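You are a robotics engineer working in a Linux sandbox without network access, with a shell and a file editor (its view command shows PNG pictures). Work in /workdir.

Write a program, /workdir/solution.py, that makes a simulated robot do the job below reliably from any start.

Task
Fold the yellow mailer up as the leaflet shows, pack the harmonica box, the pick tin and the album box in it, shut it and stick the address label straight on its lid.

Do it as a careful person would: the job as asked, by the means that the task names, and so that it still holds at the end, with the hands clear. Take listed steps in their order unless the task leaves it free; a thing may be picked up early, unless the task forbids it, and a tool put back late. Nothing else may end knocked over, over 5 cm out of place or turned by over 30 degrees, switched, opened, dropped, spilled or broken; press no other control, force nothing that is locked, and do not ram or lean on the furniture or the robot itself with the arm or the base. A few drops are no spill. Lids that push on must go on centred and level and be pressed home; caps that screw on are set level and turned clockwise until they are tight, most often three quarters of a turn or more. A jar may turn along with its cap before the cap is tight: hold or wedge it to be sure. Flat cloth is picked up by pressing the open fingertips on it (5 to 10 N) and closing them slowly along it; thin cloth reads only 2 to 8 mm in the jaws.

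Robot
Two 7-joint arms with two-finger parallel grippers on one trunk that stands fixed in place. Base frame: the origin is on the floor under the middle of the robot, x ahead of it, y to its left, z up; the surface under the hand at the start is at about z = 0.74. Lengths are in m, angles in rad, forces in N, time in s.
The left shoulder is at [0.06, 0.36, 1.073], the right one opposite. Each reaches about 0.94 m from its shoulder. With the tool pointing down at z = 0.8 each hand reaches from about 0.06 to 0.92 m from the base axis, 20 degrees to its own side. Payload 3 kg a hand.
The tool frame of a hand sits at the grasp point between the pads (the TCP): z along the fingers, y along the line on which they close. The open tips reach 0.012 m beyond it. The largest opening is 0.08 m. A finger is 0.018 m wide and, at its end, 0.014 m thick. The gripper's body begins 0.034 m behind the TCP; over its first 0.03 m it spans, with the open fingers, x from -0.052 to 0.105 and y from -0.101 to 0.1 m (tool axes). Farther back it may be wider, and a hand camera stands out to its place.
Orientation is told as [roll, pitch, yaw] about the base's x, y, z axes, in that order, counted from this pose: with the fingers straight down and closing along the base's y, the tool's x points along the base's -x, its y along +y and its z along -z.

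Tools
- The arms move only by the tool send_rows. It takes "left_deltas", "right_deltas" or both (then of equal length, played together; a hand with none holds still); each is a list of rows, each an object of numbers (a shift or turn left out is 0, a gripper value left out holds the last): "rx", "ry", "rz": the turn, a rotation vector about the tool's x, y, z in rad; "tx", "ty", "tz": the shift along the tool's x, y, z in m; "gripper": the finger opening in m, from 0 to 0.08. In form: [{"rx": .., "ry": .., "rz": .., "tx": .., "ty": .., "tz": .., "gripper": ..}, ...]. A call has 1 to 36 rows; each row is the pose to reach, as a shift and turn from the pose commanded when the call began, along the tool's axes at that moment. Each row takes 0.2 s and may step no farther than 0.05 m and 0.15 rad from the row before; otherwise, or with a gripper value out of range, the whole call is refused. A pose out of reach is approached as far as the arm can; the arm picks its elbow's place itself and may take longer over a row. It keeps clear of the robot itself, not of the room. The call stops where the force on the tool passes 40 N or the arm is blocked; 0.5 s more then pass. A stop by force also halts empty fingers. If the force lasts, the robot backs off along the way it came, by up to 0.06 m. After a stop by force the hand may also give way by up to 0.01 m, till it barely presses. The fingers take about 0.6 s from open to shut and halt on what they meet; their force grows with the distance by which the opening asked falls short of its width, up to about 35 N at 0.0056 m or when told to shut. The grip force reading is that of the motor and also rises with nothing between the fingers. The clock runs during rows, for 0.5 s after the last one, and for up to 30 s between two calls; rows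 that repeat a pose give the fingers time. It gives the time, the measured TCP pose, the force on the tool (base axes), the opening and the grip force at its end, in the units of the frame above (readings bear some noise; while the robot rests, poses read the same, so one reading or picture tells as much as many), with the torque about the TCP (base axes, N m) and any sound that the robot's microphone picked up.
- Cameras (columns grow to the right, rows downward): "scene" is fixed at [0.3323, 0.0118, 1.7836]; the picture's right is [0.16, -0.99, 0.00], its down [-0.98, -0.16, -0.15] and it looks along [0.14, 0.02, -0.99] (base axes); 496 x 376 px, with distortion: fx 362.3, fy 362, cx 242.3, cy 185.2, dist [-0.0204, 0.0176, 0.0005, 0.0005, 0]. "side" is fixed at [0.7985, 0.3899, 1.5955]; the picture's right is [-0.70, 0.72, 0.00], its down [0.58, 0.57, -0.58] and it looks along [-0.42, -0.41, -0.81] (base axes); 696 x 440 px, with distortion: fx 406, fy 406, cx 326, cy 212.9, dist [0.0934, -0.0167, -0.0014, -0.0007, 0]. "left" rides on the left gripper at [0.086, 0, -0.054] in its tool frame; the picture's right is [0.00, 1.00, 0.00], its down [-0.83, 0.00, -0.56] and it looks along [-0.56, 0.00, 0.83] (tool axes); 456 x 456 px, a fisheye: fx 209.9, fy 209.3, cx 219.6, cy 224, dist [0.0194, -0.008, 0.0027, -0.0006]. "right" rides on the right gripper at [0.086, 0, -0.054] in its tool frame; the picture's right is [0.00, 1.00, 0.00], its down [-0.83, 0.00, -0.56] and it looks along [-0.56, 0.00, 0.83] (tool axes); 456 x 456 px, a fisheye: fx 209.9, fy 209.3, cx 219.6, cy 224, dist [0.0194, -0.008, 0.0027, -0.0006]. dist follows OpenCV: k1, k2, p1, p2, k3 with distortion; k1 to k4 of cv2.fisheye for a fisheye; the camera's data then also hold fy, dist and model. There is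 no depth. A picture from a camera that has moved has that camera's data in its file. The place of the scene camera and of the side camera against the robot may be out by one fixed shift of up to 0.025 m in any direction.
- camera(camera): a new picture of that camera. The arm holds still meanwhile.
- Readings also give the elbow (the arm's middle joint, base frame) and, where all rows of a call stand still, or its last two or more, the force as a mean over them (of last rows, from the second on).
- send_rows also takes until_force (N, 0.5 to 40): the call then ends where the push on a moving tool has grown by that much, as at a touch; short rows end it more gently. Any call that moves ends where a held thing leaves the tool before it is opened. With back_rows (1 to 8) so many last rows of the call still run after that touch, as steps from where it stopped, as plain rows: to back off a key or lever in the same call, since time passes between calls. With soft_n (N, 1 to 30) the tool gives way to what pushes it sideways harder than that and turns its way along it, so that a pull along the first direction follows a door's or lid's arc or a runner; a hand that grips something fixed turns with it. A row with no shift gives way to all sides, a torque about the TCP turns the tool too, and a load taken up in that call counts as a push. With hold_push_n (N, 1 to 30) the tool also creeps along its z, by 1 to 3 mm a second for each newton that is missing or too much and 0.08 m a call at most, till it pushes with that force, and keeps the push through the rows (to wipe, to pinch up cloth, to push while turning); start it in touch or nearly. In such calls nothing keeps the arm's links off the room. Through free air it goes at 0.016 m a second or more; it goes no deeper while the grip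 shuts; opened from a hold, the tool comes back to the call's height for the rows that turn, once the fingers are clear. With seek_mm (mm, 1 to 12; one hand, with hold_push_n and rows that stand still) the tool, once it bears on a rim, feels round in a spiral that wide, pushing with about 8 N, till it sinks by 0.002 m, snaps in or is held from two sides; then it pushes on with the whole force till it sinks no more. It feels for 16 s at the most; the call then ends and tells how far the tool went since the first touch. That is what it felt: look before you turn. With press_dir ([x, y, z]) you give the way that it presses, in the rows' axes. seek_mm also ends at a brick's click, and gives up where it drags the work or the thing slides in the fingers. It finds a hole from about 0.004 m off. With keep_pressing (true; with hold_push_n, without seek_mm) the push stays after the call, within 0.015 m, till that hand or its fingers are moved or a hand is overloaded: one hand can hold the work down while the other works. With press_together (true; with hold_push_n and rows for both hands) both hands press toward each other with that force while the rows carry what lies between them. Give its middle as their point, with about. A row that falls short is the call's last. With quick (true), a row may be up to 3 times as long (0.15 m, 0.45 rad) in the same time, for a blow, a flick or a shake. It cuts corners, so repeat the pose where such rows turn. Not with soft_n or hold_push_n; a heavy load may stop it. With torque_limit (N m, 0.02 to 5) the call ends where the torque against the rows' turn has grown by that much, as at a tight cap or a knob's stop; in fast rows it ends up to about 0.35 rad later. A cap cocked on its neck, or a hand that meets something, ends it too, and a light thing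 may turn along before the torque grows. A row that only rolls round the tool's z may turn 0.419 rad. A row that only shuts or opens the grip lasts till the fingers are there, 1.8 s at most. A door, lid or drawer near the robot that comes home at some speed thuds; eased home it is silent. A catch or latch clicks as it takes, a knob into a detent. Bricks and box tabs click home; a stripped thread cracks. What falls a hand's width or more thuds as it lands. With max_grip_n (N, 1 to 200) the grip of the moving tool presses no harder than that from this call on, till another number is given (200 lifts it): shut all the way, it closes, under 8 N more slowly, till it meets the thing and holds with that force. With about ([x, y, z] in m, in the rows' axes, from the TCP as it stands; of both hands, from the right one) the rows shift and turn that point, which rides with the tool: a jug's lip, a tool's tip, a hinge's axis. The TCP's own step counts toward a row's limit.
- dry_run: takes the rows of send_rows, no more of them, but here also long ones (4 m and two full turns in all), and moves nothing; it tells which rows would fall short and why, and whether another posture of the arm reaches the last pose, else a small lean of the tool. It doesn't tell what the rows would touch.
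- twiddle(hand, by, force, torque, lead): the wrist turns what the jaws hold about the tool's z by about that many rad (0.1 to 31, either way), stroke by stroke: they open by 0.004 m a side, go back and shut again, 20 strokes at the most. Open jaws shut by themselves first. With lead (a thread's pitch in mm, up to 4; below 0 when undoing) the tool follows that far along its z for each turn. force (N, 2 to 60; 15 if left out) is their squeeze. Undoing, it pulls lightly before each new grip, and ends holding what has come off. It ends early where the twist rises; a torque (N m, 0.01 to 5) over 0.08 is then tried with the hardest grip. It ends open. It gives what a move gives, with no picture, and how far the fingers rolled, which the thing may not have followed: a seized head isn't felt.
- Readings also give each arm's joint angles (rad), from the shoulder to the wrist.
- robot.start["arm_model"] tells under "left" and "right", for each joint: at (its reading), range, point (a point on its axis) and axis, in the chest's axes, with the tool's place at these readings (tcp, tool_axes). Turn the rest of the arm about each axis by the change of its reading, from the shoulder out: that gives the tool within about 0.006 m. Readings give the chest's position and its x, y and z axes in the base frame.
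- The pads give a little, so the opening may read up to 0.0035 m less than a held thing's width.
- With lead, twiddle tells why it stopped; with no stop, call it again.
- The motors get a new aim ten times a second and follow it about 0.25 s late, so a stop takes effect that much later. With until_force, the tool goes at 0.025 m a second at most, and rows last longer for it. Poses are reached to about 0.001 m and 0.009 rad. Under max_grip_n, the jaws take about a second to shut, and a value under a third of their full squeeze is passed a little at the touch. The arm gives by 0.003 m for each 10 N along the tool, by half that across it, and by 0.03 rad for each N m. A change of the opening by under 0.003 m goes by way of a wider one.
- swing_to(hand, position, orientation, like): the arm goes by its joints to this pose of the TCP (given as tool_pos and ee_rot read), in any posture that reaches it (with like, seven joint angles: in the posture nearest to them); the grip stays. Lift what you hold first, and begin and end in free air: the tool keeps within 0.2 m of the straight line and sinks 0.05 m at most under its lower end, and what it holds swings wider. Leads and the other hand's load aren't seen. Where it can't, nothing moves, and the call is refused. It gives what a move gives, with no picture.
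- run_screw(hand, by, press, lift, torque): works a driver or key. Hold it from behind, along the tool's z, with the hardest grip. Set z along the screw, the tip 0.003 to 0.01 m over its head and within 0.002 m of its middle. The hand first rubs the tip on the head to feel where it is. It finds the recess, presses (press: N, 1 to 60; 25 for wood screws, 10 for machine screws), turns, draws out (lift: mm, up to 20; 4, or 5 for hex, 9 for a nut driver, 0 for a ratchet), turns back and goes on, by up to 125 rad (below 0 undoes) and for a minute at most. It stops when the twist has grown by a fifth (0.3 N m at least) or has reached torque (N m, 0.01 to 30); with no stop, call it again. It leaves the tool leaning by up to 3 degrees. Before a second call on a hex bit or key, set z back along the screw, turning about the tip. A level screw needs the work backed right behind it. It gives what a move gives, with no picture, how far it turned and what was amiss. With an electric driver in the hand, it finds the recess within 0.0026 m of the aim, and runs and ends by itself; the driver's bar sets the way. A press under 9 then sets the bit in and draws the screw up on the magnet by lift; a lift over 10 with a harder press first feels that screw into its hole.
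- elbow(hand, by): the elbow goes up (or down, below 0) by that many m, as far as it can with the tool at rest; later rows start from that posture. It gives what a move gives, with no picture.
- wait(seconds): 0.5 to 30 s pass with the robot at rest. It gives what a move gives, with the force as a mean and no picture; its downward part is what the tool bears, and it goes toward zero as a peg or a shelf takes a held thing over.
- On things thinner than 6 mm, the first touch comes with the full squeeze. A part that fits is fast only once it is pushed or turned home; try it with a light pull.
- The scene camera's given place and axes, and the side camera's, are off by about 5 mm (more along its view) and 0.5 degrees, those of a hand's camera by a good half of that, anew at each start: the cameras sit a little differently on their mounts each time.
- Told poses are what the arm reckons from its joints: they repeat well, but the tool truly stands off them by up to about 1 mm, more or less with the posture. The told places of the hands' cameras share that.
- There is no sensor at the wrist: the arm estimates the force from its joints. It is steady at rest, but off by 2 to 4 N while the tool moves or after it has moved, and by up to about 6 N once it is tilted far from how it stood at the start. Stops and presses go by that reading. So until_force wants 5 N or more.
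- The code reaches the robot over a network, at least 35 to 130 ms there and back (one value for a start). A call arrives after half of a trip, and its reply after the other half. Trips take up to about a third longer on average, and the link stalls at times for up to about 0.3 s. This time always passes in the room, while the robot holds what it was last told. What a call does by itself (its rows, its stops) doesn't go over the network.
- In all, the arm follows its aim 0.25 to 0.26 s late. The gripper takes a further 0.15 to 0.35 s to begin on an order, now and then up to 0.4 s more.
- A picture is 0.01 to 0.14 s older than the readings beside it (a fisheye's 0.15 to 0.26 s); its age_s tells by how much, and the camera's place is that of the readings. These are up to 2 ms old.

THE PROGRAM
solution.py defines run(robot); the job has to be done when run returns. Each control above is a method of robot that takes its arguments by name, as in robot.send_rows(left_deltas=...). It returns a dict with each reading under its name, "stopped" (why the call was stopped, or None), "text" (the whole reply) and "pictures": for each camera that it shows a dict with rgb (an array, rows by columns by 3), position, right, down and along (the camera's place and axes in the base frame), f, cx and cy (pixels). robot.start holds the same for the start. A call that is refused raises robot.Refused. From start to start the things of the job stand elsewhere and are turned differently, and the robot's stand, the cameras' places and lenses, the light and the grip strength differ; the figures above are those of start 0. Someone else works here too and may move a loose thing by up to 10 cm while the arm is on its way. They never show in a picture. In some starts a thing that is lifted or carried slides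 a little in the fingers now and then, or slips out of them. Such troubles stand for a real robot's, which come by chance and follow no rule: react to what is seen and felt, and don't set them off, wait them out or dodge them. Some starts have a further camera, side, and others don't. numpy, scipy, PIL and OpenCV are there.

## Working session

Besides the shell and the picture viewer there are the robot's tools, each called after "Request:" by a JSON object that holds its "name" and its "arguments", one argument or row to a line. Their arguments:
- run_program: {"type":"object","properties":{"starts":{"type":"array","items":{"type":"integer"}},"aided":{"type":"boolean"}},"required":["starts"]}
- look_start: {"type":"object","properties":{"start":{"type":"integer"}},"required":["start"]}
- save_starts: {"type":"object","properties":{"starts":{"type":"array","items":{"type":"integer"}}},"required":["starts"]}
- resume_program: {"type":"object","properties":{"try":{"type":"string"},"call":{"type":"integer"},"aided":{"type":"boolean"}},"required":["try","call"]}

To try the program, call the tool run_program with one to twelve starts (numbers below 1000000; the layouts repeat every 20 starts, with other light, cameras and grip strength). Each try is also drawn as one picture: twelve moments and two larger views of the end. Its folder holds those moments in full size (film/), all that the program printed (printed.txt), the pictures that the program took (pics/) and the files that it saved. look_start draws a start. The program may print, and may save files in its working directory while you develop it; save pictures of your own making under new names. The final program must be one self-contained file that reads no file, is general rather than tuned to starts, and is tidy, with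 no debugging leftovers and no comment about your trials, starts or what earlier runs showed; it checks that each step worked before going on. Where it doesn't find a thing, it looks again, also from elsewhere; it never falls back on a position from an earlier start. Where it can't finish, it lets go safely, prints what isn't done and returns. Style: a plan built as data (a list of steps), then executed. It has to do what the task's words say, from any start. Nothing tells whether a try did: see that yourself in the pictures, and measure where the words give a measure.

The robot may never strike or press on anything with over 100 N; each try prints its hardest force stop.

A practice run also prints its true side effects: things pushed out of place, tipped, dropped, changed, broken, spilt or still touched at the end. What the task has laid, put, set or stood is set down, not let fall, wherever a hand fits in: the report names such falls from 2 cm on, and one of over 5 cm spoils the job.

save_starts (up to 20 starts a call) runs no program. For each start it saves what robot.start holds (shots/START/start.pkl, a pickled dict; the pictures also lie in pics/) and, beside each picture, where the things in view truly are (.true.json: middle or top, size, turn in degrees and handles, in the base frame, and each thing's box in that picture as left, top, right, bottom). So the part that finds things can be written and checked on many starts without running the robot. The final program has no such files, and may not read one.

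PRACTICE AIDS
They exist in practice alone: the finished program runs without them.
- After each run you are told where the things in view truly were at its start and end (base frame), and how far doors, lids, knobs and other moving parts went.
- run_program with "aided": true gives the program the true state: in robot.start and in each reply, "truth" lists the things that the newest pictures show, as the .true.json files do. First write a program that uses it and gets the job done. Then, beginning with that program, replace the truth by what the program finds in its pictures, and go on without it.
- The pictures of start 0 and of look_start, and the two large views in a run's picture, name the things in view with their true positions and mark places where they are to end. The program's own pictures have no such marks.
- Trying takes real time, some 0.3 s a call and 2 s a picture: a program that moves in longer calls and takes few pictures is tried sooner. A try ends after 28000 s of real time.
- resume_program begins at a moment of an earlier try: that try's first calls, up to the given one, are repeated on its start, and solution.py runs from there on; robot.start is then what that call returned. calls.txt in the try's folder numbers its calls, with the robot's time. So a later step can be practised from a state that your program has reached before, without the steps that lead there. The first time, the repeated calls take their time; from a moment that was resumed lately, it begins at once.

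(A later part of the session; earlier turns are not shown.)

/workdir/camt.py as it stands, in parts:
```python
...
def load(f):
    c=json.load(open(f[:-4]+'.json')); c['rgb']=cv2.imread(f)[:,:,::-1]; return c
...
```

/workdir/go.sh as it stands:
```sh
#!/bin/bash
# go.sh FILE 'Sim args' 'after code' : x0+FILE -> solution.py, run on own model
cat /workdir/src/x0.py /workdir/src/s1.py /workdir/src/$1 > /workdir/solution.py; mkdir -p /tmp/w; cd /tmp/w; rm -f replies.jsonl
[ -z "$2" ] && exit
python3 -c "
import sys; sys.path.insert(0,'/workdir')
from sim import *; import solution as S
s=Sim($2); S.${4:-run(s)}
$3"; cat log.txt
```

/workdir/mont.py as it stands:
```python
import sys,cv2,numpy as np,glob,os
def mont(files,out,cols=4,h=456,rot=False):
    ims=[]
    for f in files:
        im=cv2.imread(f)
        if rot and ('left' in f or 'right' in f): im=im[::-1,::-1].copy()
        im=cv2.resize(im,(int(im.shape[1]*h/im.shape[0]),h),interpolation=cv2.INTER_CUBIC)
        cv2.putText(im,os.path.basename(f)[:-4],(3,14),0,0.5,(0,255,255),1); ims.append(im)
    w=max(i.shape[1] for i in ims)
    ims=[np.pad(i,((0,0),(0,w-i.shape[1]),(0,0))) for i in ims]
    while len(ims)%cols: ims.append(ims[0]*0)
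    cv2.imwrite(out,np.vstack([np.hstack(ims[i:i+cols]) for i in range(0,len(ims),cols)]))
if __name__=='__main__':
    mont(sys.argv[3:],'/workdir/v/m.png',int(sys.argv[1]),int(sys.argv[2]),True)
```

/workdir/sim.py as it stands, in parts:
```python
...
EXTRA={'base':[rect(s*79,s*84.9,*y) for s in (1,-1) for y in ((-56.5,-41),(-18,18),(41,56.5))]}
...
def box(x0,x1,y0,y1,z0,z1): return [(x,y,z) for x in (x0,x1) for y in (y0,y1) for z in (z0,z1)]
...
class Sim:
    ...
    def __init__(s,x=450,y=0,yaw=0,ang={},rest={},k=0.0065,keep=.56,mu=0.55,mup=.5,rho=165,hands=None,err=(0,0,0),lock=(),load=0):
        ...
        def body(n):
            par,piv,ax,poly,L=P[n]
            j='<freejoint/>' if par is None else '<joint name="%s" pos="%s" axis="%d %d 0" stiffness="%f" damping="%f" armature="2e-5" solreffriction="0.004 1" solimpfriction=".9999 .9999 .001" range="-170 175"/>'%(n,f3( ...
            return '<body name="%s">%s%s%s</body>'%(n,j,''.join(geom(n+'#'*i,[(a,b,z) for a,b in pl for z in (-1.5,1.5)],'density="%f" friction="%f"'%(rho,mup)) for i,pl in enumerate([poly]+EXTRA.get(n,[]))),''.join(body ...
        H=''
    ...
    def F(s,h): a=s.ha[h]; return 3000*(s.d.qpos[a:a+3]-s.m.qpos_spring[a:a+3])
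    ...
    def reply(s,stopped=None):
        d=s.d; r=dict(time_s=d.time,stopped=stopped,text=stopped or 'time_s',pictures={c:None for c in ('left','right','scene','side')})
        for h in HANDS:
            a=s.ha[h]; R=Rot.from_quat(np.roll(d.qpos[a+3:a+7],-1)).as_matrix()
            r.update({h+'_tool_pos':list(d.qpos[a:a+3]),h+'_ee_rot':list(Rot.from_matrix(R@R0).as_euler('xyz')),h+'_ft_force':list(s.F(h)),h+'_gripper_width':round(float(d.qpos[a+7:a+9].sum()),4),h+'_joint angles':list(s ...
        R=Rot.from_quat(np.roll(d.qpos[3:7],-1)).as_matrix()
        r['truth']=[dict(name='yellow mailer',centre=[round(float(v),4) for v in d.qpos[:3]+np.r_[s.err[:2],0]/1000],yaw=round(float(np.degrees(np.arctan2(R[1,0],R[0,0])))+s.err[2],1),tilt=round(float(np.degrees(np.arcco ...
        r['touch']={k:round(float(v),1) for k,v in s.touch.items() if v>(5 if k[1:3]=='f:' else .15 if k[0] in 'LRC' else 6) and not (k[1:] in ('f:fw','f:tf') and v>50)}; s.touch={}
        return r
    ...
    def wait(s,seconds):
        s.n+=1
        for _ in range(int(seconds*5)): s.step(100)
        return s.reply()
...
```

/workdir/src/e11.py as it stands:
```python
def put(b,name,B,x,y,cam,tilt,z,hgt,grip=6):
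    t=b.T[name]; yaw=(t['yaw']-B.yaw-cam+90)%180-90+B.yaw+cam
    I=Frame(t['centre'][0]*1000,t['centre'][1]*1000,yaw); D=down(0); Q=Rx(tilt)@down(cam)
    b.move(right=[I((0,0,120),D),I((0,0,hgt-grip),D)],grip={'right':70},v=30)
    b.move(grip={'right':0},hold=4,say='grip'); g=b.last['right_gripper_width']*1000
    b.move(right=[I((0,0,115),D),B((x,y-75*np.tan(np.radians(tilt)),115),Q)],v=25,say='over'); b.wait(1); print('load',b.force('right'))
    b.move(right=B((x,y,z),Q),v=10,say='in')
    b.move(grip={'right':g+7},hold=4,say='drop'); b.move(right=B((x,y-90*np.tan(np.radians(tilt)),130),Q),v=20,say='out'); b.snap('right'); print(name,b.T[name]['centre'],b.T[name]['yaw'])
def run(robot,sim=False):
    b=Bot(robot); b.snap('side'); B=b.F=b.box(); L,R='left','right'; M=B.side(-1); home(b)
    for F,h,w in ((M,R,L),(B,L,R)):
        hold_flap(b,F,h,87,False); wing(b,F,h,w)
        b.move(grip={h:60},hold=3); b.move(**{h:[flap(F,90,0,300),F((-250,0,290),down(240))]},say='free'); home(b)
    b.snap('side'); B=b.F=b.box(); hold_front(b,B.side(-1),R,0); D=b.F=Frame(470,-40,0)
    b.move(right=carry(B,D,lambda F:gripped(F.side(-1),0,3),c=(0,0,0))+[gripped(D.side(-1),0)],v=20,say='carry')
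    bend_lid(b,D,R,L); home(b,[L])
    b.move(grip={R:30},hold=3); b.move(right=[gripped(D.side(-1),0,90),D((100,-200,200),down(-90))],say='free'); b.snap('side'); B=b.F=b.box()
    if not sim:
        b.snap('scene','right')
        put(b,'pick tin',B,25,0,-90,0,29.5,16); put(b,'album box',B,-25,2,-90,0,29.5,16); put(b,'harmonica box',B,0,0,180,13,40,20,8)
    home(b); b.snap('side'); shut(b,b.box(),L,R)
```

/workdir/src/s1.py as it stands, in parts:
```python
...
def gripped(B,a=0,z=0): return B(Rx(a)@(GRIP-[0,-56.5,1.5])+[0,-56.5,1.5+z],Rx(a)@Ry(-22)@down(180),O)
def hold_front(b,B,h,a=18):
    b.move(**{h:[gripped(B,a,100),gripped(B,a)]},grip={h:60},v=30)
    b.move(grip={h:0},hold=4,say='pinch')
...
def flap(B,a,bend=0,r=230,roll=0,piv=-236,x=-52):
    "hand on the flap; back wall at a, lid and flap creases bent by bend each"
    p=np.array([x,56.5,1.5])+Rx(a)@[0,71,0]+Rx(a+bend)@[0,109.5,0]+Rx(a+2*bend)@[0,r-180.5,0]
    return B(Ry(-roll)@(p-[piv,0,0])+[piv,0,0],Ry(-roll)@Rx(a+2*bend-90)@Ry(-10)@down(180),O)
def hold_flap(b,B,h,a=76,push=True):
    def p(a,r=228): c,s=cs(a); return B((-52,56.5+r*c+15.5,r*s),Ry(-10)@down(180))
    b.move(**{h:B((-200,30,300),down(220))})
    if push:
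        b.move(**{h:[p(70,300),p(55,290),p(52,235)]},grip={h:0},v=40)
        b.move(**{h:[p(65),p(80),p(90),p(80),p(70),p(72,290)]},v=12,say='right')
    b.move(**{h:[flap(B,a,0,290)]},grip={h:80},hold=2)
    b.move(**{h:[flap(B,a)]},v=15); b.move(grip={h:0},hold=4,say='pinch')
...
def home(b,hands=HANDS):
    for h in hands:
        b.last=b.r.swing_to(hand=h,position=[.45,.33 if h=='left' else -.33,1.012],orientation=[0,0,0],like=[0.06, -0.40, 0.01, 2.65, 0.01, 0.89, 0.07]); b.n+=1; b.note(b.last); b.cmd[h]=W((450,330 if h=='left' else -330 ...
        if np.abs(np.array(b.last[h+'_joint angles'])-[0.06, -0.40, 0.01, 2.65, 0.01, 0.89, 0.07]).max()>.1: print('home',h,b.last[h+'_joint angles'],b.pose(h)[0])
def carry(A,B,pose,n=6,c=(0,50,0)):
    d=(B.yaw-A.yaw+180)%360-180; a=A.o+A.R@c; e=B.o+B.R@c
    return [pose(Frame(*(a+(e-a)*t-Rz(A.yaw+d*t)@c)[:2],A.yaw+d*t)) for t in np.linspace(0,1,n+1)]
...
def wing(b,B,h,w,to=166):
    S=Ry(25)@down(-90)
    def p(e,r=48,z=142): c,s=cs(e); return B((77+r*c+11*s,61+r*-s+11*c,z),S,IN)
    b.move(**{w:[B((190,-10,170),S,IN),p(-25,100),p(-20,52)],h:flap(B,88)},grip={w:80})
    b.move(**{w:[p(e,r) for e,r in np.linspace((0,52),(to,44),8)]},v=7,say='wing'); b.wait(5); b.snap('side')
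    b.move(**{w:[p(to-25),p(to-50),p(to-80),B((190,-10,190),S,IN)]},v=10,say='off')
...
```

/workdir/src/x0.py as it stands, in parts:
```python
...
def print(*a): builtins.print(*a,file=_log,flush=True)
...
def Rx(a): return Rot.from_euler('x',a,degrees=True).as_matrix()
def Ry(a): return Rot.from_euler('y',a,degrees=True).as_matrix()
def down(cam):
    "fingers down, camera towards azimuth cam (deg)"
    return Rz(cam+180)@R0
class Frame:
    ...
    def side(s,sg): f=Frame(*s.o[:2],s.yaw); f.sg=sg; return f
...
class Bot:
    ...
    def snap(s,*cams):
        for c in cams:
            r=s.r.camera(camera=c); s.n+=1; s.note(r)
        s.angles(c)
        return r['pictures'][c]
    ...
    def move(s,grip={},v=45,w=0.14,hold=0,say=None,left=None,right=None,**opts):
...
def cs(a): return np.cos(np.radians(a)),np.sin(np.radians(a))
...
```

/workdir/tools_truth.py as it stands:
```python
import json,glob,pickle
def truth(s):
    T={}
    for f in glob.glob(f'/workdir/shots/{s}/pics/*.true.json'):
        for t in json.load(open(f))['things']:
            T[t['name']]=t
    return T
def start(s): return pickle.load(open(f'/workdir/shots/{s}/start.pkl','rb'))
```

```bash
cd /workdir && cat arm.py barm.py; ls runs; ls runs/024_start0 runs/024_start0/pics | head -40
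```

```text
"Franka model (mm). Left arm is the mirror image of the right, with equal joint readings."
import numpy as np
from scipy.spatial.transform import Rotation as Rot
LO=np.array([-2.862,-1.728,-2.862,0.105,-2.862,-0.576,-3.648]); HI=np.array([2.862,1.728,2.862,3.037,2.862,3.124,2.077])
MIR=np.diag([1.,-1,1])
DH=[(0,0,0),(0,0,-1),(0,316,1),(82.5,0,1),(-82.5,384,-1),(0,0,1),(88,0,1)]
SG=np.array([1,1,1,-1,1,-1,1.]); OF=np.array([0,0,0,0,0,np.pi,np.pi/4])
def frames(q):
    t=SG*q+OF; p=np.array([60,-360,1073.]); R=np.eye(3); F=[]
    for (a,d,al),x in zip(DH,t):
        p=p+R[:,0]*a
        if al: R=R@np.array([[1,0,0],[0,0,-al],[0,al,0]])
        p=p+R[:,2]*d; c,s=np.cos(x),np.sin(x); R=R@np.array([[c,-s,0],[s,c,0],[0,0,1]]); F.append((p,R))
    c,s=np.cos(.75*np.pi),np.sin(.75*np.pi)
    F.append((p+R[:,2]*207,R@np.array([[c,-s,0],[s,c,0],[0,0,1]])))
    return F
def mirror(h,p,R): return (p,R) if h=='right' else (MIR@p,MIR@R@MIR)
def fk(h,q): return mirror(h,*frames(q)[-1])
REST=np.array([0.1,-0.2,0.1,2.35,0,1.0,-0.785])
def ik(h,q,p,R,it=30,pull=0.0):
    p,R=mirror(h,p,R); q=np.array(q,float)
    for _ in range(it):
        F=frames(q); e=np.r_[(p-F[-1][0])/1000,Rot.from_matrix(R@F[-1][1].T).as_rotvec()*0.3]
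        if np.abs(e).max()<2e-5 and _>0: break
        J=np.array([np.r_[np.cross(f[1][:,2],F[-1][0]-f[0])/1000,f[1][:,2]*0.3]*g for f,g in zip(F,SG)]).T
        w=np.ones(7)
        for k in range(2):
            Ji=w[:,None]*J.T@np.linalg.inv(J*w@J.T+1e-5*np.eye(6)); dq=Ji@e
            if _==0: dq+=(np.eye(7)-Ji@J)@(w*pull*(REST-q)*[1,1,1,1,1,1,0])
            bad=((q+dq>HI)|(q+dq<LO))
            if not bad.any(): break
            w[bad]=1e-3
        q=np.clip(q+dq*min(1,0.2/(np.abs(dq).max()+1e-9)),LO,HI)
    return q,np.abs(e).max()*1000
def line(a,b,r0,r1,n): return [(*(np.array(a)+(np.array(b)-np.array(a))*t),r0+(r1-r0)*t) for t in np.linspace(0,1,n)]
SPH={1:line((0,0,-60),(0,0,70),60,60,3)+line((0,-60,0),(0,-200,0),60,58,4),
 2:line((0,0,-110),(82,50,0),58,56,4),
 3:line((0,0,55),(-82,110,0),56,58,4),
 4:line((0,0,-260),(0,35,-195),56,50,3)+line((0,62,-165),(0,92,-70),36,30,5)+[(0,80,-25,45),(0,72,0,50)],
 5:line((0,0,-20),(0,0,12),48,46,2)+line((88,-30,0),(88,45,0),46,46,4)+[(45,15,8,48)],
 6:[(0,0,70,45),(0,0,90,45),(40,40,82,26),(55,55,82,22)],
 7:line((0,-80,-84),(0,80,-84),24,24,9)+line((0,-82,-54),(0,82,-54),22,22,9)+line((0,0,-25),(0,0,0),24,14,3)+[(97,0,-70,23),(65,0,-82,9),(45,0,-88,9),(-38,0,-56,19),(-38,0,-74,19),(0,0,-100,33)]}
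def spheres(h,q):
    F=frames(np.array(q)); P=[];r=[];L=[]
    for k,S in SPH.items():
        S=np.array(S,float); P.append(F[k][0]+S[:,:3]@F[k][1].T); r+=list(S[:,3]); L+=[k+1]*len(S)
    P=np.vstack(P); return (P if h=='right' else P@MIR),np.array(r),np.array(L)
def gap(ql,qr):
    A,a,la=spheres('left',ql); B,b,lb=spheres('right',qr)
    D=np.linalg.norm(A[:,None]-B,axis=2)-a[:,None]-b; i,j=np.unravel_index(D.argmin(),D.shape); return round(D[i,j]),int(la[i]),int(lb[j])
def walk(h,q,p,R,n=25,pull=0.0):
    p0,R0=fk(h,q); rv=Rot.from_matrix(R0.T@R).as_rotvec()
    for t in np.linspace(0,1,n+1)[1:]: q,e=ik(h,q,p0+(p-p0)*t,R0@Rot.from_rotvec(rv*t).as_matrix(),pull=pull)
    return q,e
"batch arm model; rec() records the rows of a stage, scan() tests them at many box poses"
import numpy as np, arm
from scipy.spatial.transform import Rotation as Rot
from arm import LO,HI,MIR,DH,SG,OF,SPH
def frames(q):
    t=SG*q+OF; n=len(q); p=np.tile([60,-360,1073.],(n,1)); x,y,z=[np.tile(v,(n,1)) for v in np.eye(3)]; P=[];R=[]
    for (a,d,al),u in zip(DH+[(0,207,0)],[*t.T,np.full(n,.75*np.pi)]):
        p=p+x*a
        if al: y,z=al*z,-al*y
        p=p+z*d; c,s=np.cos(u)[:,None],np.sin(u)[:,None]; x,y=c*x+s*y,c*y-s*x; P.append(p); R.append(np.stack([x,y,z],-1))
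    return np.stack(P,1),np.stack(R,1)
def ik(h,q,p,R,it=3):
    if h=='left': p,R=p@MIR,MIR@R@MIR
    for k in range(it+1):
        P,F=frames(q); e=np.c_[(p-P[:,7])/1000,np.cross(F[:,7],R,axis=1).sum(2)*.15]
        if k==it or np.abs(e).max()<2e-4: break
        Z=F[:,:7,:,2]*SG[:,None]; J=np.concatenate([np.cross(Z,P[:,7:]-P[:,:7])/1000,Z*.3],2)
        dq=(J@np.linalg.solve(J.transpose(0,2,1)@J+1e-5*np.eye(6),e[...,None]))[...,0]
        q=q+dq*np.minimum(1,.4/(np.abs(dq).max(1,keepdims=True)+1e-9))
    return q,np.abs(e).max(1)*1000
S=np.array([(k,*s) for k,L in SPH.items() for s in L],float); SK=S[:,0].astype(int)
def spheres(h,q):
    P,F=frames(q); X=P[:,SK]+(F[:,SK]@S[:,1:4,None])[...,0]; return X if h=='right' else X@MIR
def gap(ql,qr):
    A,B=spheres('left',ql),spheres('right',qr)
    D=np.sqrt(np.maximum((A*A).sum(2)[:,:,None]+(B*B).sum(2)[:,None]-2*A@B.transpose(0,2,1),0))-S[:,4,None]-S[:,4]
    k=D.reshape(len(A),-1).argmin(1); return D.min((1,2)),(SK[k//len(S)]+1)*10+SK[k%len(S)]+1
def swivel(q,deg):
    "same tool pose, elbow turned outward by deg"
    q=np.array([q],float); P,F=frames(q); p,R=P[:,7],F[:,7]
    def ang(q):
        P,_=frames(q); a=P[0,5]-P[0,0]; a/=np.linalg.norm(a); e=P[0,3]-P[0,0]; o=np.cross(a,[0,0,1.]); o/=np.linalg.norm(o); return np.degrees(np.arctan2(e@o,e@np.cross(o,a)))
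    for _ in range(400):
        d=deg-ang(q)
        if abs(d)<.5: break
        P,F=frames(q); Z=F[0,:7,:,2]*SG[:,None]; J=np.c_[np.cross(Z,P[0,7]-P[0,:7])/1000,Z]; n=np.linalg.svd(J.T)[2][-1]*.02
        if (ang(q+n)-ang(q))*d<0: n=-n
        q=ik('right',q+n,p,R)[0]
    return q[0]
R0=np.diag([-1.,1,-1]); HANDS=('left','right')
Q0=arm.walk('right',np.array([0.082,-0.208,0.08,2.29,0.019,1.058,0.152]),np.array([450,-330,1012.]),R0)[0]
class Rec:
    "fake robot that only records poses"
    def __init__(s):
        s.cmd={h:arm.fk(h,Q0) for h in HANDS}; s.rows=[]; s.n=0; s.start=s.reply()
    def reply(s):
        d=dict(stopped=None,text='time_s',pictures={c:None for c in ('left','right','scene','side')},truth=[dict(name='yellow mailer',centre=[0,0,.7415],yaw=0,tilt=0)])
        for h in HANDS: d.update({h+'_tool_pos':list(s.cmd[h][0]/1000),h+'_ee_rot':list(Rot.from_matrix(s.cmd[h][1]@R0).as_euler('xyz')),h+'_ft_force':[0,0,0],h+'_gripper_width':.08,h+'_grip_force':0})
        return d
    def send_rows(s,left_deltas=None,right_deltas=None,**k):
        s.n+=1; D={h:r for h,r in (('left',left_deltas),('right',right_deltas)) if r}; c0=dict(s.cmd)
        for i in range(len(list(D.values())[0])):
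            for h,r in D.items():
                r=r[i]; p,R=c0[h]; s.cmd[h]=(p+R@[r.get(a,0)*1000 for a in ('tx','ty','tz')],R@Rot.from_rotvec([r.get(a,0) for a in ('rx','ry','rz')]).as_matrix())
            if not s.rows or any(np.abs(s.cmd[h][0]-s.rows[-1][1][h][0]).max()>8 or np.abs(s.cmd[h][1]-s.rows[-1][1][h][1]).max()>.03 for h in HANDS): s.rows.append((s.n,dict(s.cmd)))
        return s.reply()
    def camera(s,camera): s.n+=1; return s.reply()
    def wait(s,seconds): s.n+=1; return s.reply()
def scan(recs,sw=(0,)):
    "-> per (rec,swivel): gap, links, call, min q6, call, limit margin, joint, call, elbow |y|"
    L=[r.rows for r in recs for _ in sw]; q0=np.array([swivel(Q0,a) for a in sw]*len(recs)); q={h:q0 for h in HANDS}; n=len(L)
    O=np.zeros((n,9)); O[:,[0,3,5]]=999
    for i in range(max(map(len,L))):
        row=[r[min(i,len(r)-1)] for r in L]; c=np.array([r[0] for r in row])
        for h in HANDS:
            q[h],e=ik(h,q[h],np.array([r[1][h][0] for r in row]),np.array([r[1][h][1] for r in row])); sg=1 if h=='right' else -1
            k=q[h][:,5]<O[:,3]; O[k,3:5]=np.c_[q[h][:,5],c*sg][k]
            m=np.minimum(q[h]-LO,HI-q[h]); m[e>5]=-9; k=m.min(1)<O[:,5]; O[k,5:8]=np.c_[m.min(1),m.argmin(1)+1,c*sg][k]
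            O[:,8]=np.maximum(O[:,8],-frames(q[h])[0][:,3,1])
        g,l=gap(q['left'],q['right']); k=g<O[:,0]; O[k,:3]=np.c_[g,l,c][k]
    return O.reshape(len(recs),len(sw),9)
def show(O,tags):
    for t,o in zip(tags,O): print('%-18s'%str(t),' | '.join('gap%4d (%d)@%-3d q6 %5.2f@%-4d lim %5.2f j%d@%-4d e%d'%tuple(v) for v in o))
002_start7
003_start9
004_start9
005_start9
006_start9
007_start9
008_start9
009_start9
010_start9
011_start14
012_start14
013_start14
014_start13
015_start0
016_start0
017_start0
018_start0
019_start0
020_start0
021_start0
022_start0
023_start0
024_start0
runs/024_start0:
calls.txt
film
film.png
log.txt
pics
printed.txt
replies.jsonl
solution.py

runs/024_start0/pics:
235_right.json
235_right.png
236_side.json
236_side.png
249_side.json
249_side.png
256_side.json
256_side.png
258_side.json
258_side.png
269_side.json
269_side.png
285_side.json
285_side.png
286_left.json
286_left.png
292_side.json
292_side.png
293_scene.json
293_scene.png
```

```bash
cd /workdir && python3 mont.py 2 440 start0/pics/000_scene.png start0/pics/000_side.png runs/024_start0/pics/293_scene.png runs/024_start0/pics/292_side.png
```

```text
(no output)
```

View /workdir/v/m.png

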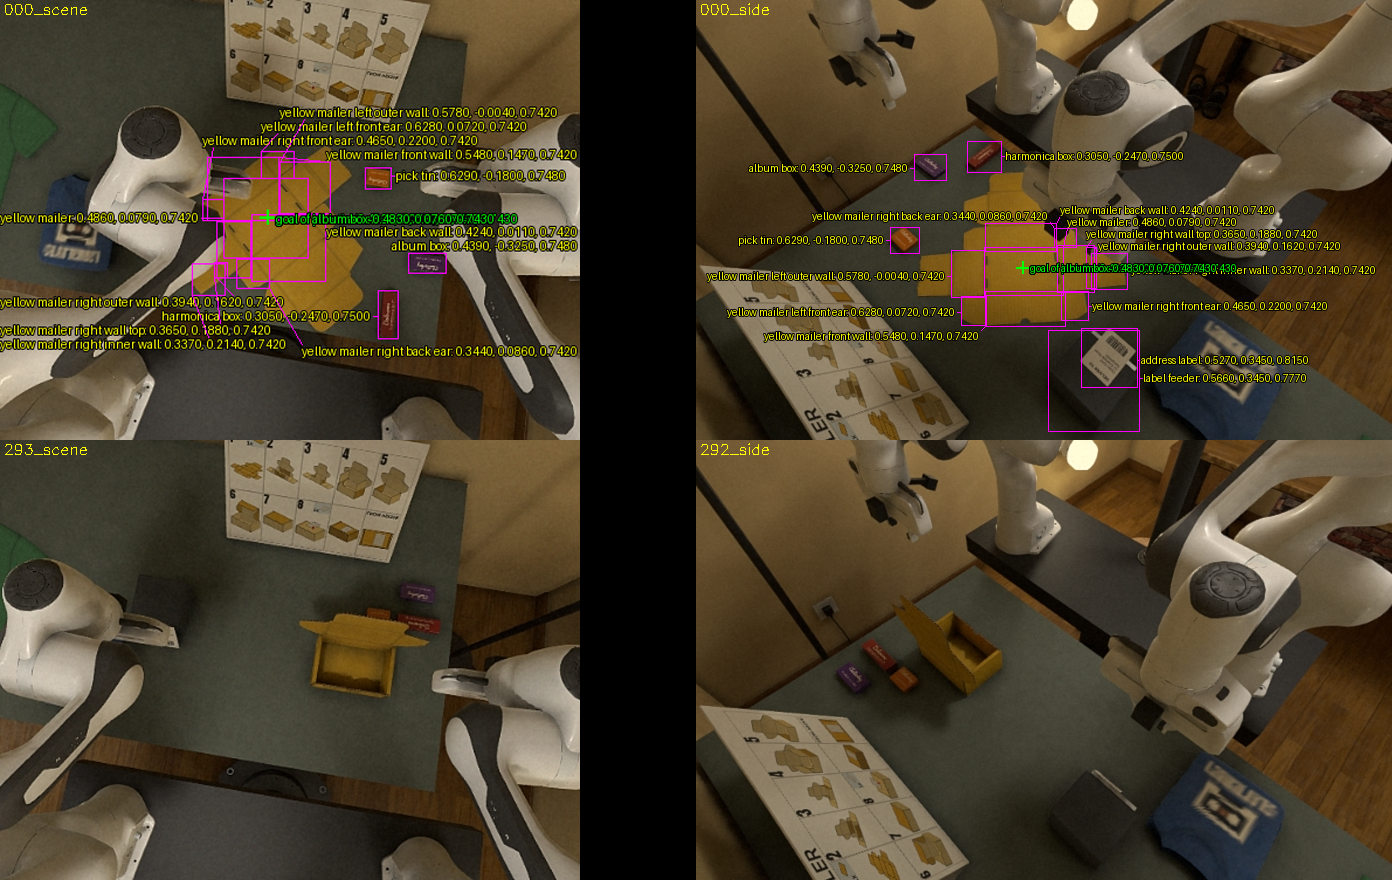

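```bash
cd /workdir && python3 - <<'E'
import re
s=open('sim.py').read()
s=s.replace("enumerate([poly]+EXTRA.get(n,[]))","enumerate([poly]+(EXTRA.get(n,[]) if n=='base' or n[0] not in lock else []))")
s=s.replace("if v>(5 if k[1:3]=='f:' else .15 if k[0] in 'LRC' else 6) and","if v>(5 if k[1:3]=='f:' else .15 if k[0] in 'LRC' else 999 if len(s.locked)==2 and not {'l','tf','llw','rlw'}&set(k.split(':')) else 6 if len(s.locked)<2 else 3) and")
open('sim.py','w').write(s)
s=open('src/s1.py').read()
s+='''def mid(B,a=0,z=0): return B(Rx(a)@[-30,0,56]+[0,-56.5,1.5+z],Rx(a)@down(180),O)
'''
open('src/s1.py','w').write(s)
s=open('src/e11.py').read()
s=s.replace("hold_front(b,B.side(-1),R,0); D=b.F=Frame(470,-40,0)","M=B.side(-1); D=b.F=Frame(470,-40,0)\n    b.move(right=[mid(M,0,150),mid(M)],grip={R:50},v=30); b.move(grip={R:0},hold=4,say='pinch')")
s=s.replace("gripped(F.side(-1),0,3)","mid(F.side(-1),0,3)").replace("gripped(D.side(-1),0)","mid(D.side(-1))").replace("gripped(D.side(-1),0,90)","mid(D.side(-1),0,90)")
open('src/e11.py','w').write(s)
E
cat > /tmp/w/formed.txt <<'E'
493,-129,-90,ang=dict(fw=90,bw=89,lfe=90,rfe=90,lbe=90,rbe=90,low=90,row=90,lwt=90,rwt=90,liw=90,riw=90),lock='lr',load=150
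E
time ./go.sh e11.py "$(cat /tmp/w/formed.txt)" "s.sheet([(0,0)],5,sel=range(3,len(s.film)),sc=.9,W=330,Hh=300,c=(0,20,130))" "run(s,1)" | cut -c1-200 | head -70
```

```text
  # 1 bw=87 fw=88 lbe=90 lfe=90 liw=90 low=90 lwt=90 rbe=90 rfe=90 riw=90 row=90 rwt=90 box=(493,-129,0)/-90/0
7 pinch rg2
9 wing bw=85 llw=164 l=2 tf=2 box=(487,-131,0)/-90/0
12 off llw=96 box=(488,-130,0)/-90/0
14 free l=0 tf=0
20 pinch lg2 tf=2
22 wing rlw=166 tf=3 box=(483,-128,0)/-90/0
  # 24 l=1 box=(484,-129,0)/-90/0
25 off rlw=97 tf=2 box=(486,-130,0)/-90/0
27 free l=0 tf=0
32 pinch rg2 fw=90
33 carry box=(470,-40,0)/-0/0
35  {KIN ((-2, 8, 5, 4), 0.0)}
36 pinch lg2 bw=87 {KIN ((-2, 8, 5, 0), 0.0)}
37 bend l=-90 tf=94 box=(470,-41,0)/0/0 {KIN ((0, 8, 5, 0), 0.0)}
40 back l=-48 tf=51 box=(470,-40,0)/-0/0
51 lid bw=91 l=-27 box=(470,-47,14)/0/14
52 lid l=-34 box=(470,-54,28)/0/29 {Lbody:tf 0.9, Lbody:l 0.5}
54  {Lbody:l 0.3}
55 flap {Lbody:l 0.4}
57 tip l e(0,3,2) F(0,9,6) r e(0,-2,0) F(0,-7,0) l=-29 box=(470,-55,30)/-0/32 {Lbody:l 4.0, Rbody:rlw 2.9, Rbody:llw 3.0, Lf:l 6.7}
59 in l e(0,8,5) F(0,24,16) r e(0,-7,-4) F(0,-21,-11) l=-17 box=(470,-68,26)/-0/28 {Lbody:l 23.6, Lf:l 8.4, Rbody:rlw 12.2, Rbody:llw 12.1, KIN ((-2, 5, 5, 5), 0.0)}
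61 away l=-32 box=(470,-74,35)/-0/38 {Lbody:l 23.7, Rbody:rlw 11.3, Rbody:llw 11.2, KIN ((6, 5, 5, 0), 0.0)}
62 down l e(0,1,4) F(0,4,11) l=-42 box=(470,-116,38)/-0/43 {Lf:bw 6.0, Lbody:l 4.1, Lbody:bw 10.5, Rbody:llw 0.2}
64 press l e(0,2,5) F(0,7,16)  {Lbody:bw 13.5, Rbody:llw 0.2}
  # 66 l=-44 box=(470,-118,38)/-0/44
67 off l=-36 box=(470,-113,32)/-0/35 {Lbody:bw 11.2, Rbody:rlw 0.2, Rbody:llw 0.4, Lbody:l 0.8}
real	0m22.363s
user	0m22.084s
sys	0m0.149s
```

View /workdir/v/m.png

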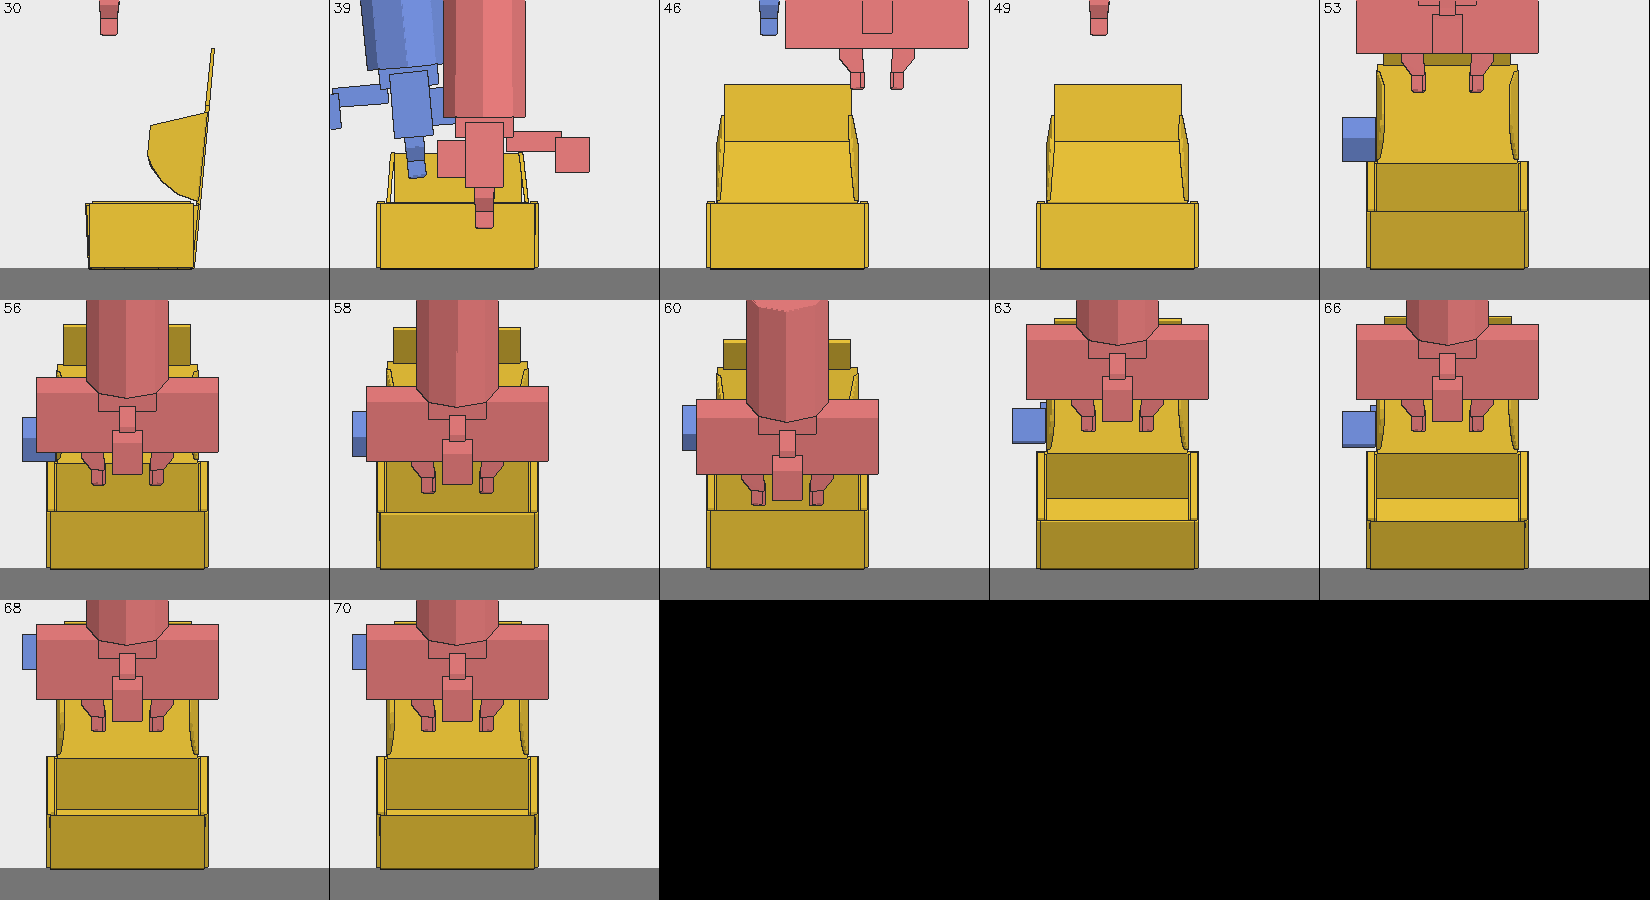

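```bash
cd /workdir && python3 -c "
from tools_truth import *
T=truth(0)
for n,t in T.items():
    if 'goal' in n or 'label' in n or n in('yellow mailer','yellow mailer lid','yellow mailer tuck flap','harmonica box','yellow mailer left lid wing'): print(json.dumps(t))
"; cat runs/024_start0/printed.txt | head -30
```

```text
{"name": "yellow mailer", "centre": [0.486, 0.079, 0.742], "size": [0.176, 0.113, 0.003], "yaw": 138.0, "tilt": 0, "foot_top_z": [0.74, 0.743], "box": [102, 90, 214, 211]}
{"name": "harmonica box", "centre": [0.305, -0.247, 0.75], "size": [0.106, 0.032, 0.02], "yaw": 3.0, "tilt": 0, "foot_top_z": [0.74, 0.76], "box": [-11, 57, 40, 133]}
{"name": "address label", "centre": [0.527, 0.345, 0.815], "size": [0.062, 0.088, 0.0], "yaw": -90.0, "tilt": 0, "foot_top_z": [0.814, 0.816], "box": [297, 169, 348, 223]}
{"name": "label feeder", "centre": [0.566, 0.345, 0.777], "size": [0.12, 0.118, 0.075], "yaw": -90.0, "tilt": 0, "foot_top_z": [0.74, 0.815], "box": [268, 172, 354, 249]}
```

```bash
cd /workdir && python3 -c "
import json
r=[json.loads(l) for l in open('runs/024_start0/replies.jsonl')][-1]
for t in r['truth']:
    if 'goal' in t['name'] or 'lid' in t['name'] or 'flap' in t['name'] or 'label' in t['name']: print(json.dumps(t))
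print([t['name'] for t in r['truth']])
j=json.load(open('shots/0/pics/000_scene.true.json')); print({k:v for k,v in j.items() if k!='things'}); print([t['name'] for t in j['things']])
"; ls shots/0/pics
```

```text
{"name": "address label", "centre": [0.491, 0.325, 0.781], "size": [0.062, 0.088, 0.0], "yaw": -89.0, "tilt": 66, "foot_top_z": [0.74, 0.821]}
{"name": "yellow mailer right lid wing", "centre": [0.555, -0.233, 0.867], "handles": [[0.556, -0.26, 0.878]], "moves": "turns", "axis": [-0.05, 0.0, -1.0], "pivot": [0.555, -0.206, 0.866], "now": 0.3, "shut_open": [90.0, 0.0]}
{"name": "yellow mailer tuck flap", "centre": [0.559, -0.129, 0.954], "handles": [[0.561, -0.129, 0.978]], "moves": "turns", "axis": [0.0, -1.0, 0.0], "pivot": [0.558, -0.129, 0.922], "now": -0.1, "shut_open": [90.0, 0.0]}
{"name": "label feeder", "centre": [0.566, 0.345, 0.777], "size": [0.12, 0.118, 0.075], "yaw": -90.0, "tilt": 0, "foot_top_z": [0.74, 0.815]}
{"name": "yellow mailer lid", "centre": [0.555, -0.129, 0.867], "moves": "turns", "axis": [0.0, -1.0, 0.0], "pivot": [0.553, -0.129, 0.812], "now": -0.2, "shut_open": [90.0, 0.0]}
['yellow mailer', 'harmonica box', 'yellow mailer inside', 'pick tin', 'album box', 'address label', 'yellow mailer right lid wing', 'yellow mailer right wall top', 'yellow mailer tuck flap', 'label feeder', 'yellow mailer right outer wall', 'yellow mailer right inner wall', 'yellow mailer lid', 'yellow mailer right back ear', 'folded blue t-shirt', 'yellow mailer front wall']
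{'time_s': 0.0}
['yellow mailer', 'harmonica box', 'yellow mailer inside', 'pick tin', 'album box', 'address label', 'yellow mailer right front ear', 'yellow mailer front wall', 'yellow mailer right outer wall', 'label feeder', 'yellow mailer right wall top', 'yellow mailer right inner wall', 'yellow mailer right back ear', 'yellow mailer left front ear', 'yellow mailer back wall', 'yellow mailer left outer wall']
000_left.json
000_left.png
000_left.true.json
000_right.json
000_right.png
000_right.true.json
000_scene.json
000_scene.png
000_scene.true.json
000_side.json
000_side.png
000_side.true.json
```

```bash
cd /workdir && python3 -c "
import json
r=[json.loads(l) for l in open('runs/024_start0/replies.jsonl')][-1]
for t in r['truth']:
    if 'inside' in t['name']: print(json.dumps(t))
from tools_truth import *
for s in range(20):
    T=truth(s); print(s,[T[n]['size'] for n in ('harmonica box','pick tin','album box','address label') if n in T])
" | cut -c1-250 | head -8
```

```text
{"name": "yellow mailer inside", "top": [0.497, -0.129, 0.743], "size": [0.132, 0.086], "yaw": -90.0}
0 [[0.106, 0.032, 0.02], [0.058, 0.044, 0.016], [0.085, 0.04, 0.016], [0.062, 0.088, 0.0]]
1 [[0.106, 0.032, 0.02], [0.058, 0.044, 0.016], [0.085, 0.04, 0.016], [0.062, 0.088, 0.0]]
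2 [[0.106, 0.032, 0.02], [0.058, 0.044, 0.016], [0.085, 0.04, 0.016], [0.062, 0.088, 0.0]]
3 [[0.106, 0.032, 0.02], [0.058, 0.044, 0.016], [0.085, 0.04, 0.016], [0.062, 0.088, 0.0]]
4 [[0.106, 0.032, 0.02], [0.058, 0.044, 0.016], [0.085, 0.04, 0.016], [0.062, 0.088, 0.0]]
5 [[0.106, 0.032, 0.02], [0.058, 0.044, 0.016], [0.085, 0.04, 0.016], [0.062, 0.088, 0.0]]
6 [[0.106, 0.032, 0.02], [0.058, 0.044, 0.016], [0.085, 0.04, 0.016], [0.062, 0.088, 0.0]]
```

```bash
cd /workdir
cat >> src/s1.py <<'E'
def pinch_mid(b,M,h):
    b.move(**{h:[mid(M,0,150),mid(M)]},grip={h:44},v=30); b.move(grip={h:0},hold=4,say='pinch')
def bend_lid(b,B,w,to=95):
    def p(a,f=0,up=0): return B(np.array([-52,59,72.5+up])+Rx(-a)@[0,0,109.5]+Rx(f)@[0,0,49.5],Rx(f)@Ry(-10)@down(180),O)
    b.move(**{w:[p(a) for a in np.linspace(10,to,8)]},v=6,say='bend'); b.wait(5); b.snap('side')
    b.move(**{w:[p(a) for a in np.linspace(to,52,4)]},v=8,say='back')
    b.move(grip={w:50},hold=3); b.move(**{w:[p(52,0,70),B((-250,60,290),down(240))]},say='off')
def ridge(B,a,f,r=42,g=None,t=None):
    "rear finger on the lid r from the ridge, front finger on the flap"
    c,s=cs(f/2); g=2*r*c+3*s if g is None else g
    return B(np.array([0,57.5,72.5])+Rx(a)@[0,1.5,109.5-r],Rx(a-90+f/2 if t is None else t)@down(180),(0,g/2,12),g)
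def raise_lid(b,B,h):
    def A(a,s,t,off=0): return B(np.array([0,58.5,72.5])+Rx(a)@[0,1.5+off,s],Rx(-t)@down(180),(0,-54,12),80)
    b.move(**{h:[B((0,260,220),Rx(-30)@down(180)),A(-72,120,60)]})
    b.move(**{h:[A(a,98,62) for a in (-55,-40,-25,-10,3)]},v=6,say='raise'); b.wait(4); b.snap('side')
def shut(b,B,h):
    b.move(**{h:ridge(B,-8,50,t=-68)},v=8,say='straddle'); b.snap('side')
    b.move(**{h:[ridge(B,*t) for t in ((5,54),(15,70),(25,86))]},v=4,w=.08,say='fold'); b.snap('side')
    b.move(**{h:[ridge(B,*t) for t in ((35,102),(45,116))]},v=4,w=.08,say='fold'); b.snap('side')
    b.move(**{h:[ridge(B,*t) for t in ((55,116),(63,116))]},v=3,w=.08,say='tuck'); b.snap('side')
    b.move(**{h:ridge(B,66,0,g=80,t=5)},v=4,w=.08,say='open'); b.snap('side')
    b.move(**{h:[ridge(B,a,0,38,g=80,t=0) for a in (78,90)]},v=2,say='down'); b.snap('side')
    b.move(**{h:ridge(B,93,0,38,g=80,t=0)},v=1,say='press'); b.wait(6); b.snap('side')
    b.move(**{h:B((0,-50,160),down(180))},v=5,say='off'); b.snap('side'); b.wait(20); b.snap('side')
E
python3 - <<'E'
s=open('/workdir/src/e11.py').read()
s=s[:s.index('def run')]+'''def run(robot,sim=False):
    b=Bot(robot); b.snap('side'); B=b.F=b.box(); L,R='left','right'; M=B.side(-1); home(b)
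    hold_flap(b,M,R,87,False); wing(b,M,R,L)
    b.move(grip={R:60},hold=3); b.move(right=[flap(M,90,0,300),M((-250,0,290),down(240))],say='free'); home(b)
    hold_flap(b,B,L,87,False); wing(b,B,L,R)
    b.move(right=[B((200,-80,170),down(0))]); b.snap('side'); C=b.box()
    b.move(right=[mid(C.side(-1),0,40),mid(C.side(-1))],grip={R:44},v=20); b.move(grip={R:0},hold=4,say='pinch')
    b.move(right=mid(M),v=3)
    bend_lid(b,B,L); home(b,[L]); D=b.F=Frame(450,-60,0); M=D.side(-1)
    b.move(right=carry(B,D,lambda F:mid(F.side(-1),0,3),c=(0,0,0))+[mid(M)],v=20,say='carry')
    b.move(grip={R:30},hold=3); b.move(right=[mid(M,0,90),D((100,-200,200),down(-90))],say='free'); b.snap('side'); B=b.F=b.box()
    if not sim:
        b.snap('scene','right')
        put(b,'pick tin',B,25,0,-90,0,29.5,16); put(b,'album box',B,-25,2,-90,0,29.5,16); put(b,'harmonica box',B,0,0,0,13,40,20,8)
    b.snap('side'); B=b.F=b.box(); M=B.side(-1); pinch_mid(b,M,R); raise_lid(b,B,L)
    b.move(grip={R:30},hold=3); b.move(right=[mid(M,0,35),D((30,-220,130),down(0))],say='free'); home(b,[R]); shut(b,B,L); home(b); b.snap('side','scene')
'''
open('/workdir/src/e11.py','w').write(s)
E
sed -i 's/load=150/load=70/' /tmp/w/formed.txt
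time ./go.sh e11.py "$(cat /tmp/w/formed.txt)" "s.film=s.film[5:]; s.sheet([(0,0)],4,sel=range(2,10),sc=1.1,W=400,Hh=300,c=(0,20,125))" "run(s,1)" | cut -c1-200 | tail -n +9 | head -50
```

```text
  # 24 tf=2 box=(486,-129,0)/-90/0
25 off rlw=96 box=(487,-129,0)/-90/0
28  l=3 rlw=159 tf=0 box=(489,-130,0)/-90/0 {Rbody:rlw 2.1}
29 pinch rg2 fw=90 rlw=160 box=(487,-130,0)/-90/0 {Rbody:rlw 1.9}
30  bw=86 rlw=163 tf=-1 box=(492,-129,0)/-90/0 {Rbody:rlw 1.9}
31 bend bw=87 l=-91 rlw=96 tf=94 {Rbody:rlw 3.2}
34 back l=-49 tf=51 box=(493,-129,0)/-90/0
38 carry bw=84 box=(450,-60,0)/-0/0
44 pinch rg2
45  l e(0,0,2) F(0,1,6)  {Lbody:table 5.6}
46 raise bw=91 fw=91 l=-2 box=(450,-60,1)/-0/1 {Lbody:table 5.9}
49  fw=90 l=-14 box=(451,-62,7)/-0/7 {Rbody:l 1.5}
50 free l=-28 box=(451,-61,13)/-0/14 {Rbody:l 2.0}
52 straddle l=-34 box=(451,-65,23)/-0/24
54 fold l=-16 box=(451,-76,38)/-0/43 {Lbody:tf 2.0}
56 fold l=-39 box=(451,-119,56)/-0/90 {Lbody:tf 1.7, Lbody:l 0.7}
58 tuck l e(0,7,24) F(0,0,13) fw=91 box=(451,-120,56)/-0/91 {Lsh:bw 32.5, Lbody:bw 15.3, KIN ((-24, 6, 8, 8), 0.0)}
   >> ['FORCE STOP left row 8']
60 open l e(0,3,0) F(0,7,16) l=-40 box=(451,-159,56)/-0/91 {Lf:base 10.6, Lbody:bw 9.9, Lsh:bw 22.4, Lsh:base 11.0, KIN ((-12, 6, 8, 0), 0.0)}
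62 down l e(0,2,-3) F(0,2,9) box=(451,-179,56)/-0/91 {Lsh:base 25.2, Lsh:bw 4.8, Lbody:bw 8.6}
64 press l e(0,2,0) F(0,1,16)  {Lsh:base 2.0, Lbody:bw 16.5}
67 off l e(0,-2,-6) F(0,0,0)  {Lsh:base 0.8, Lbody:bw 13.9}
real	0m28.279s
user	0m24.609s
sys	0m0.164s
```

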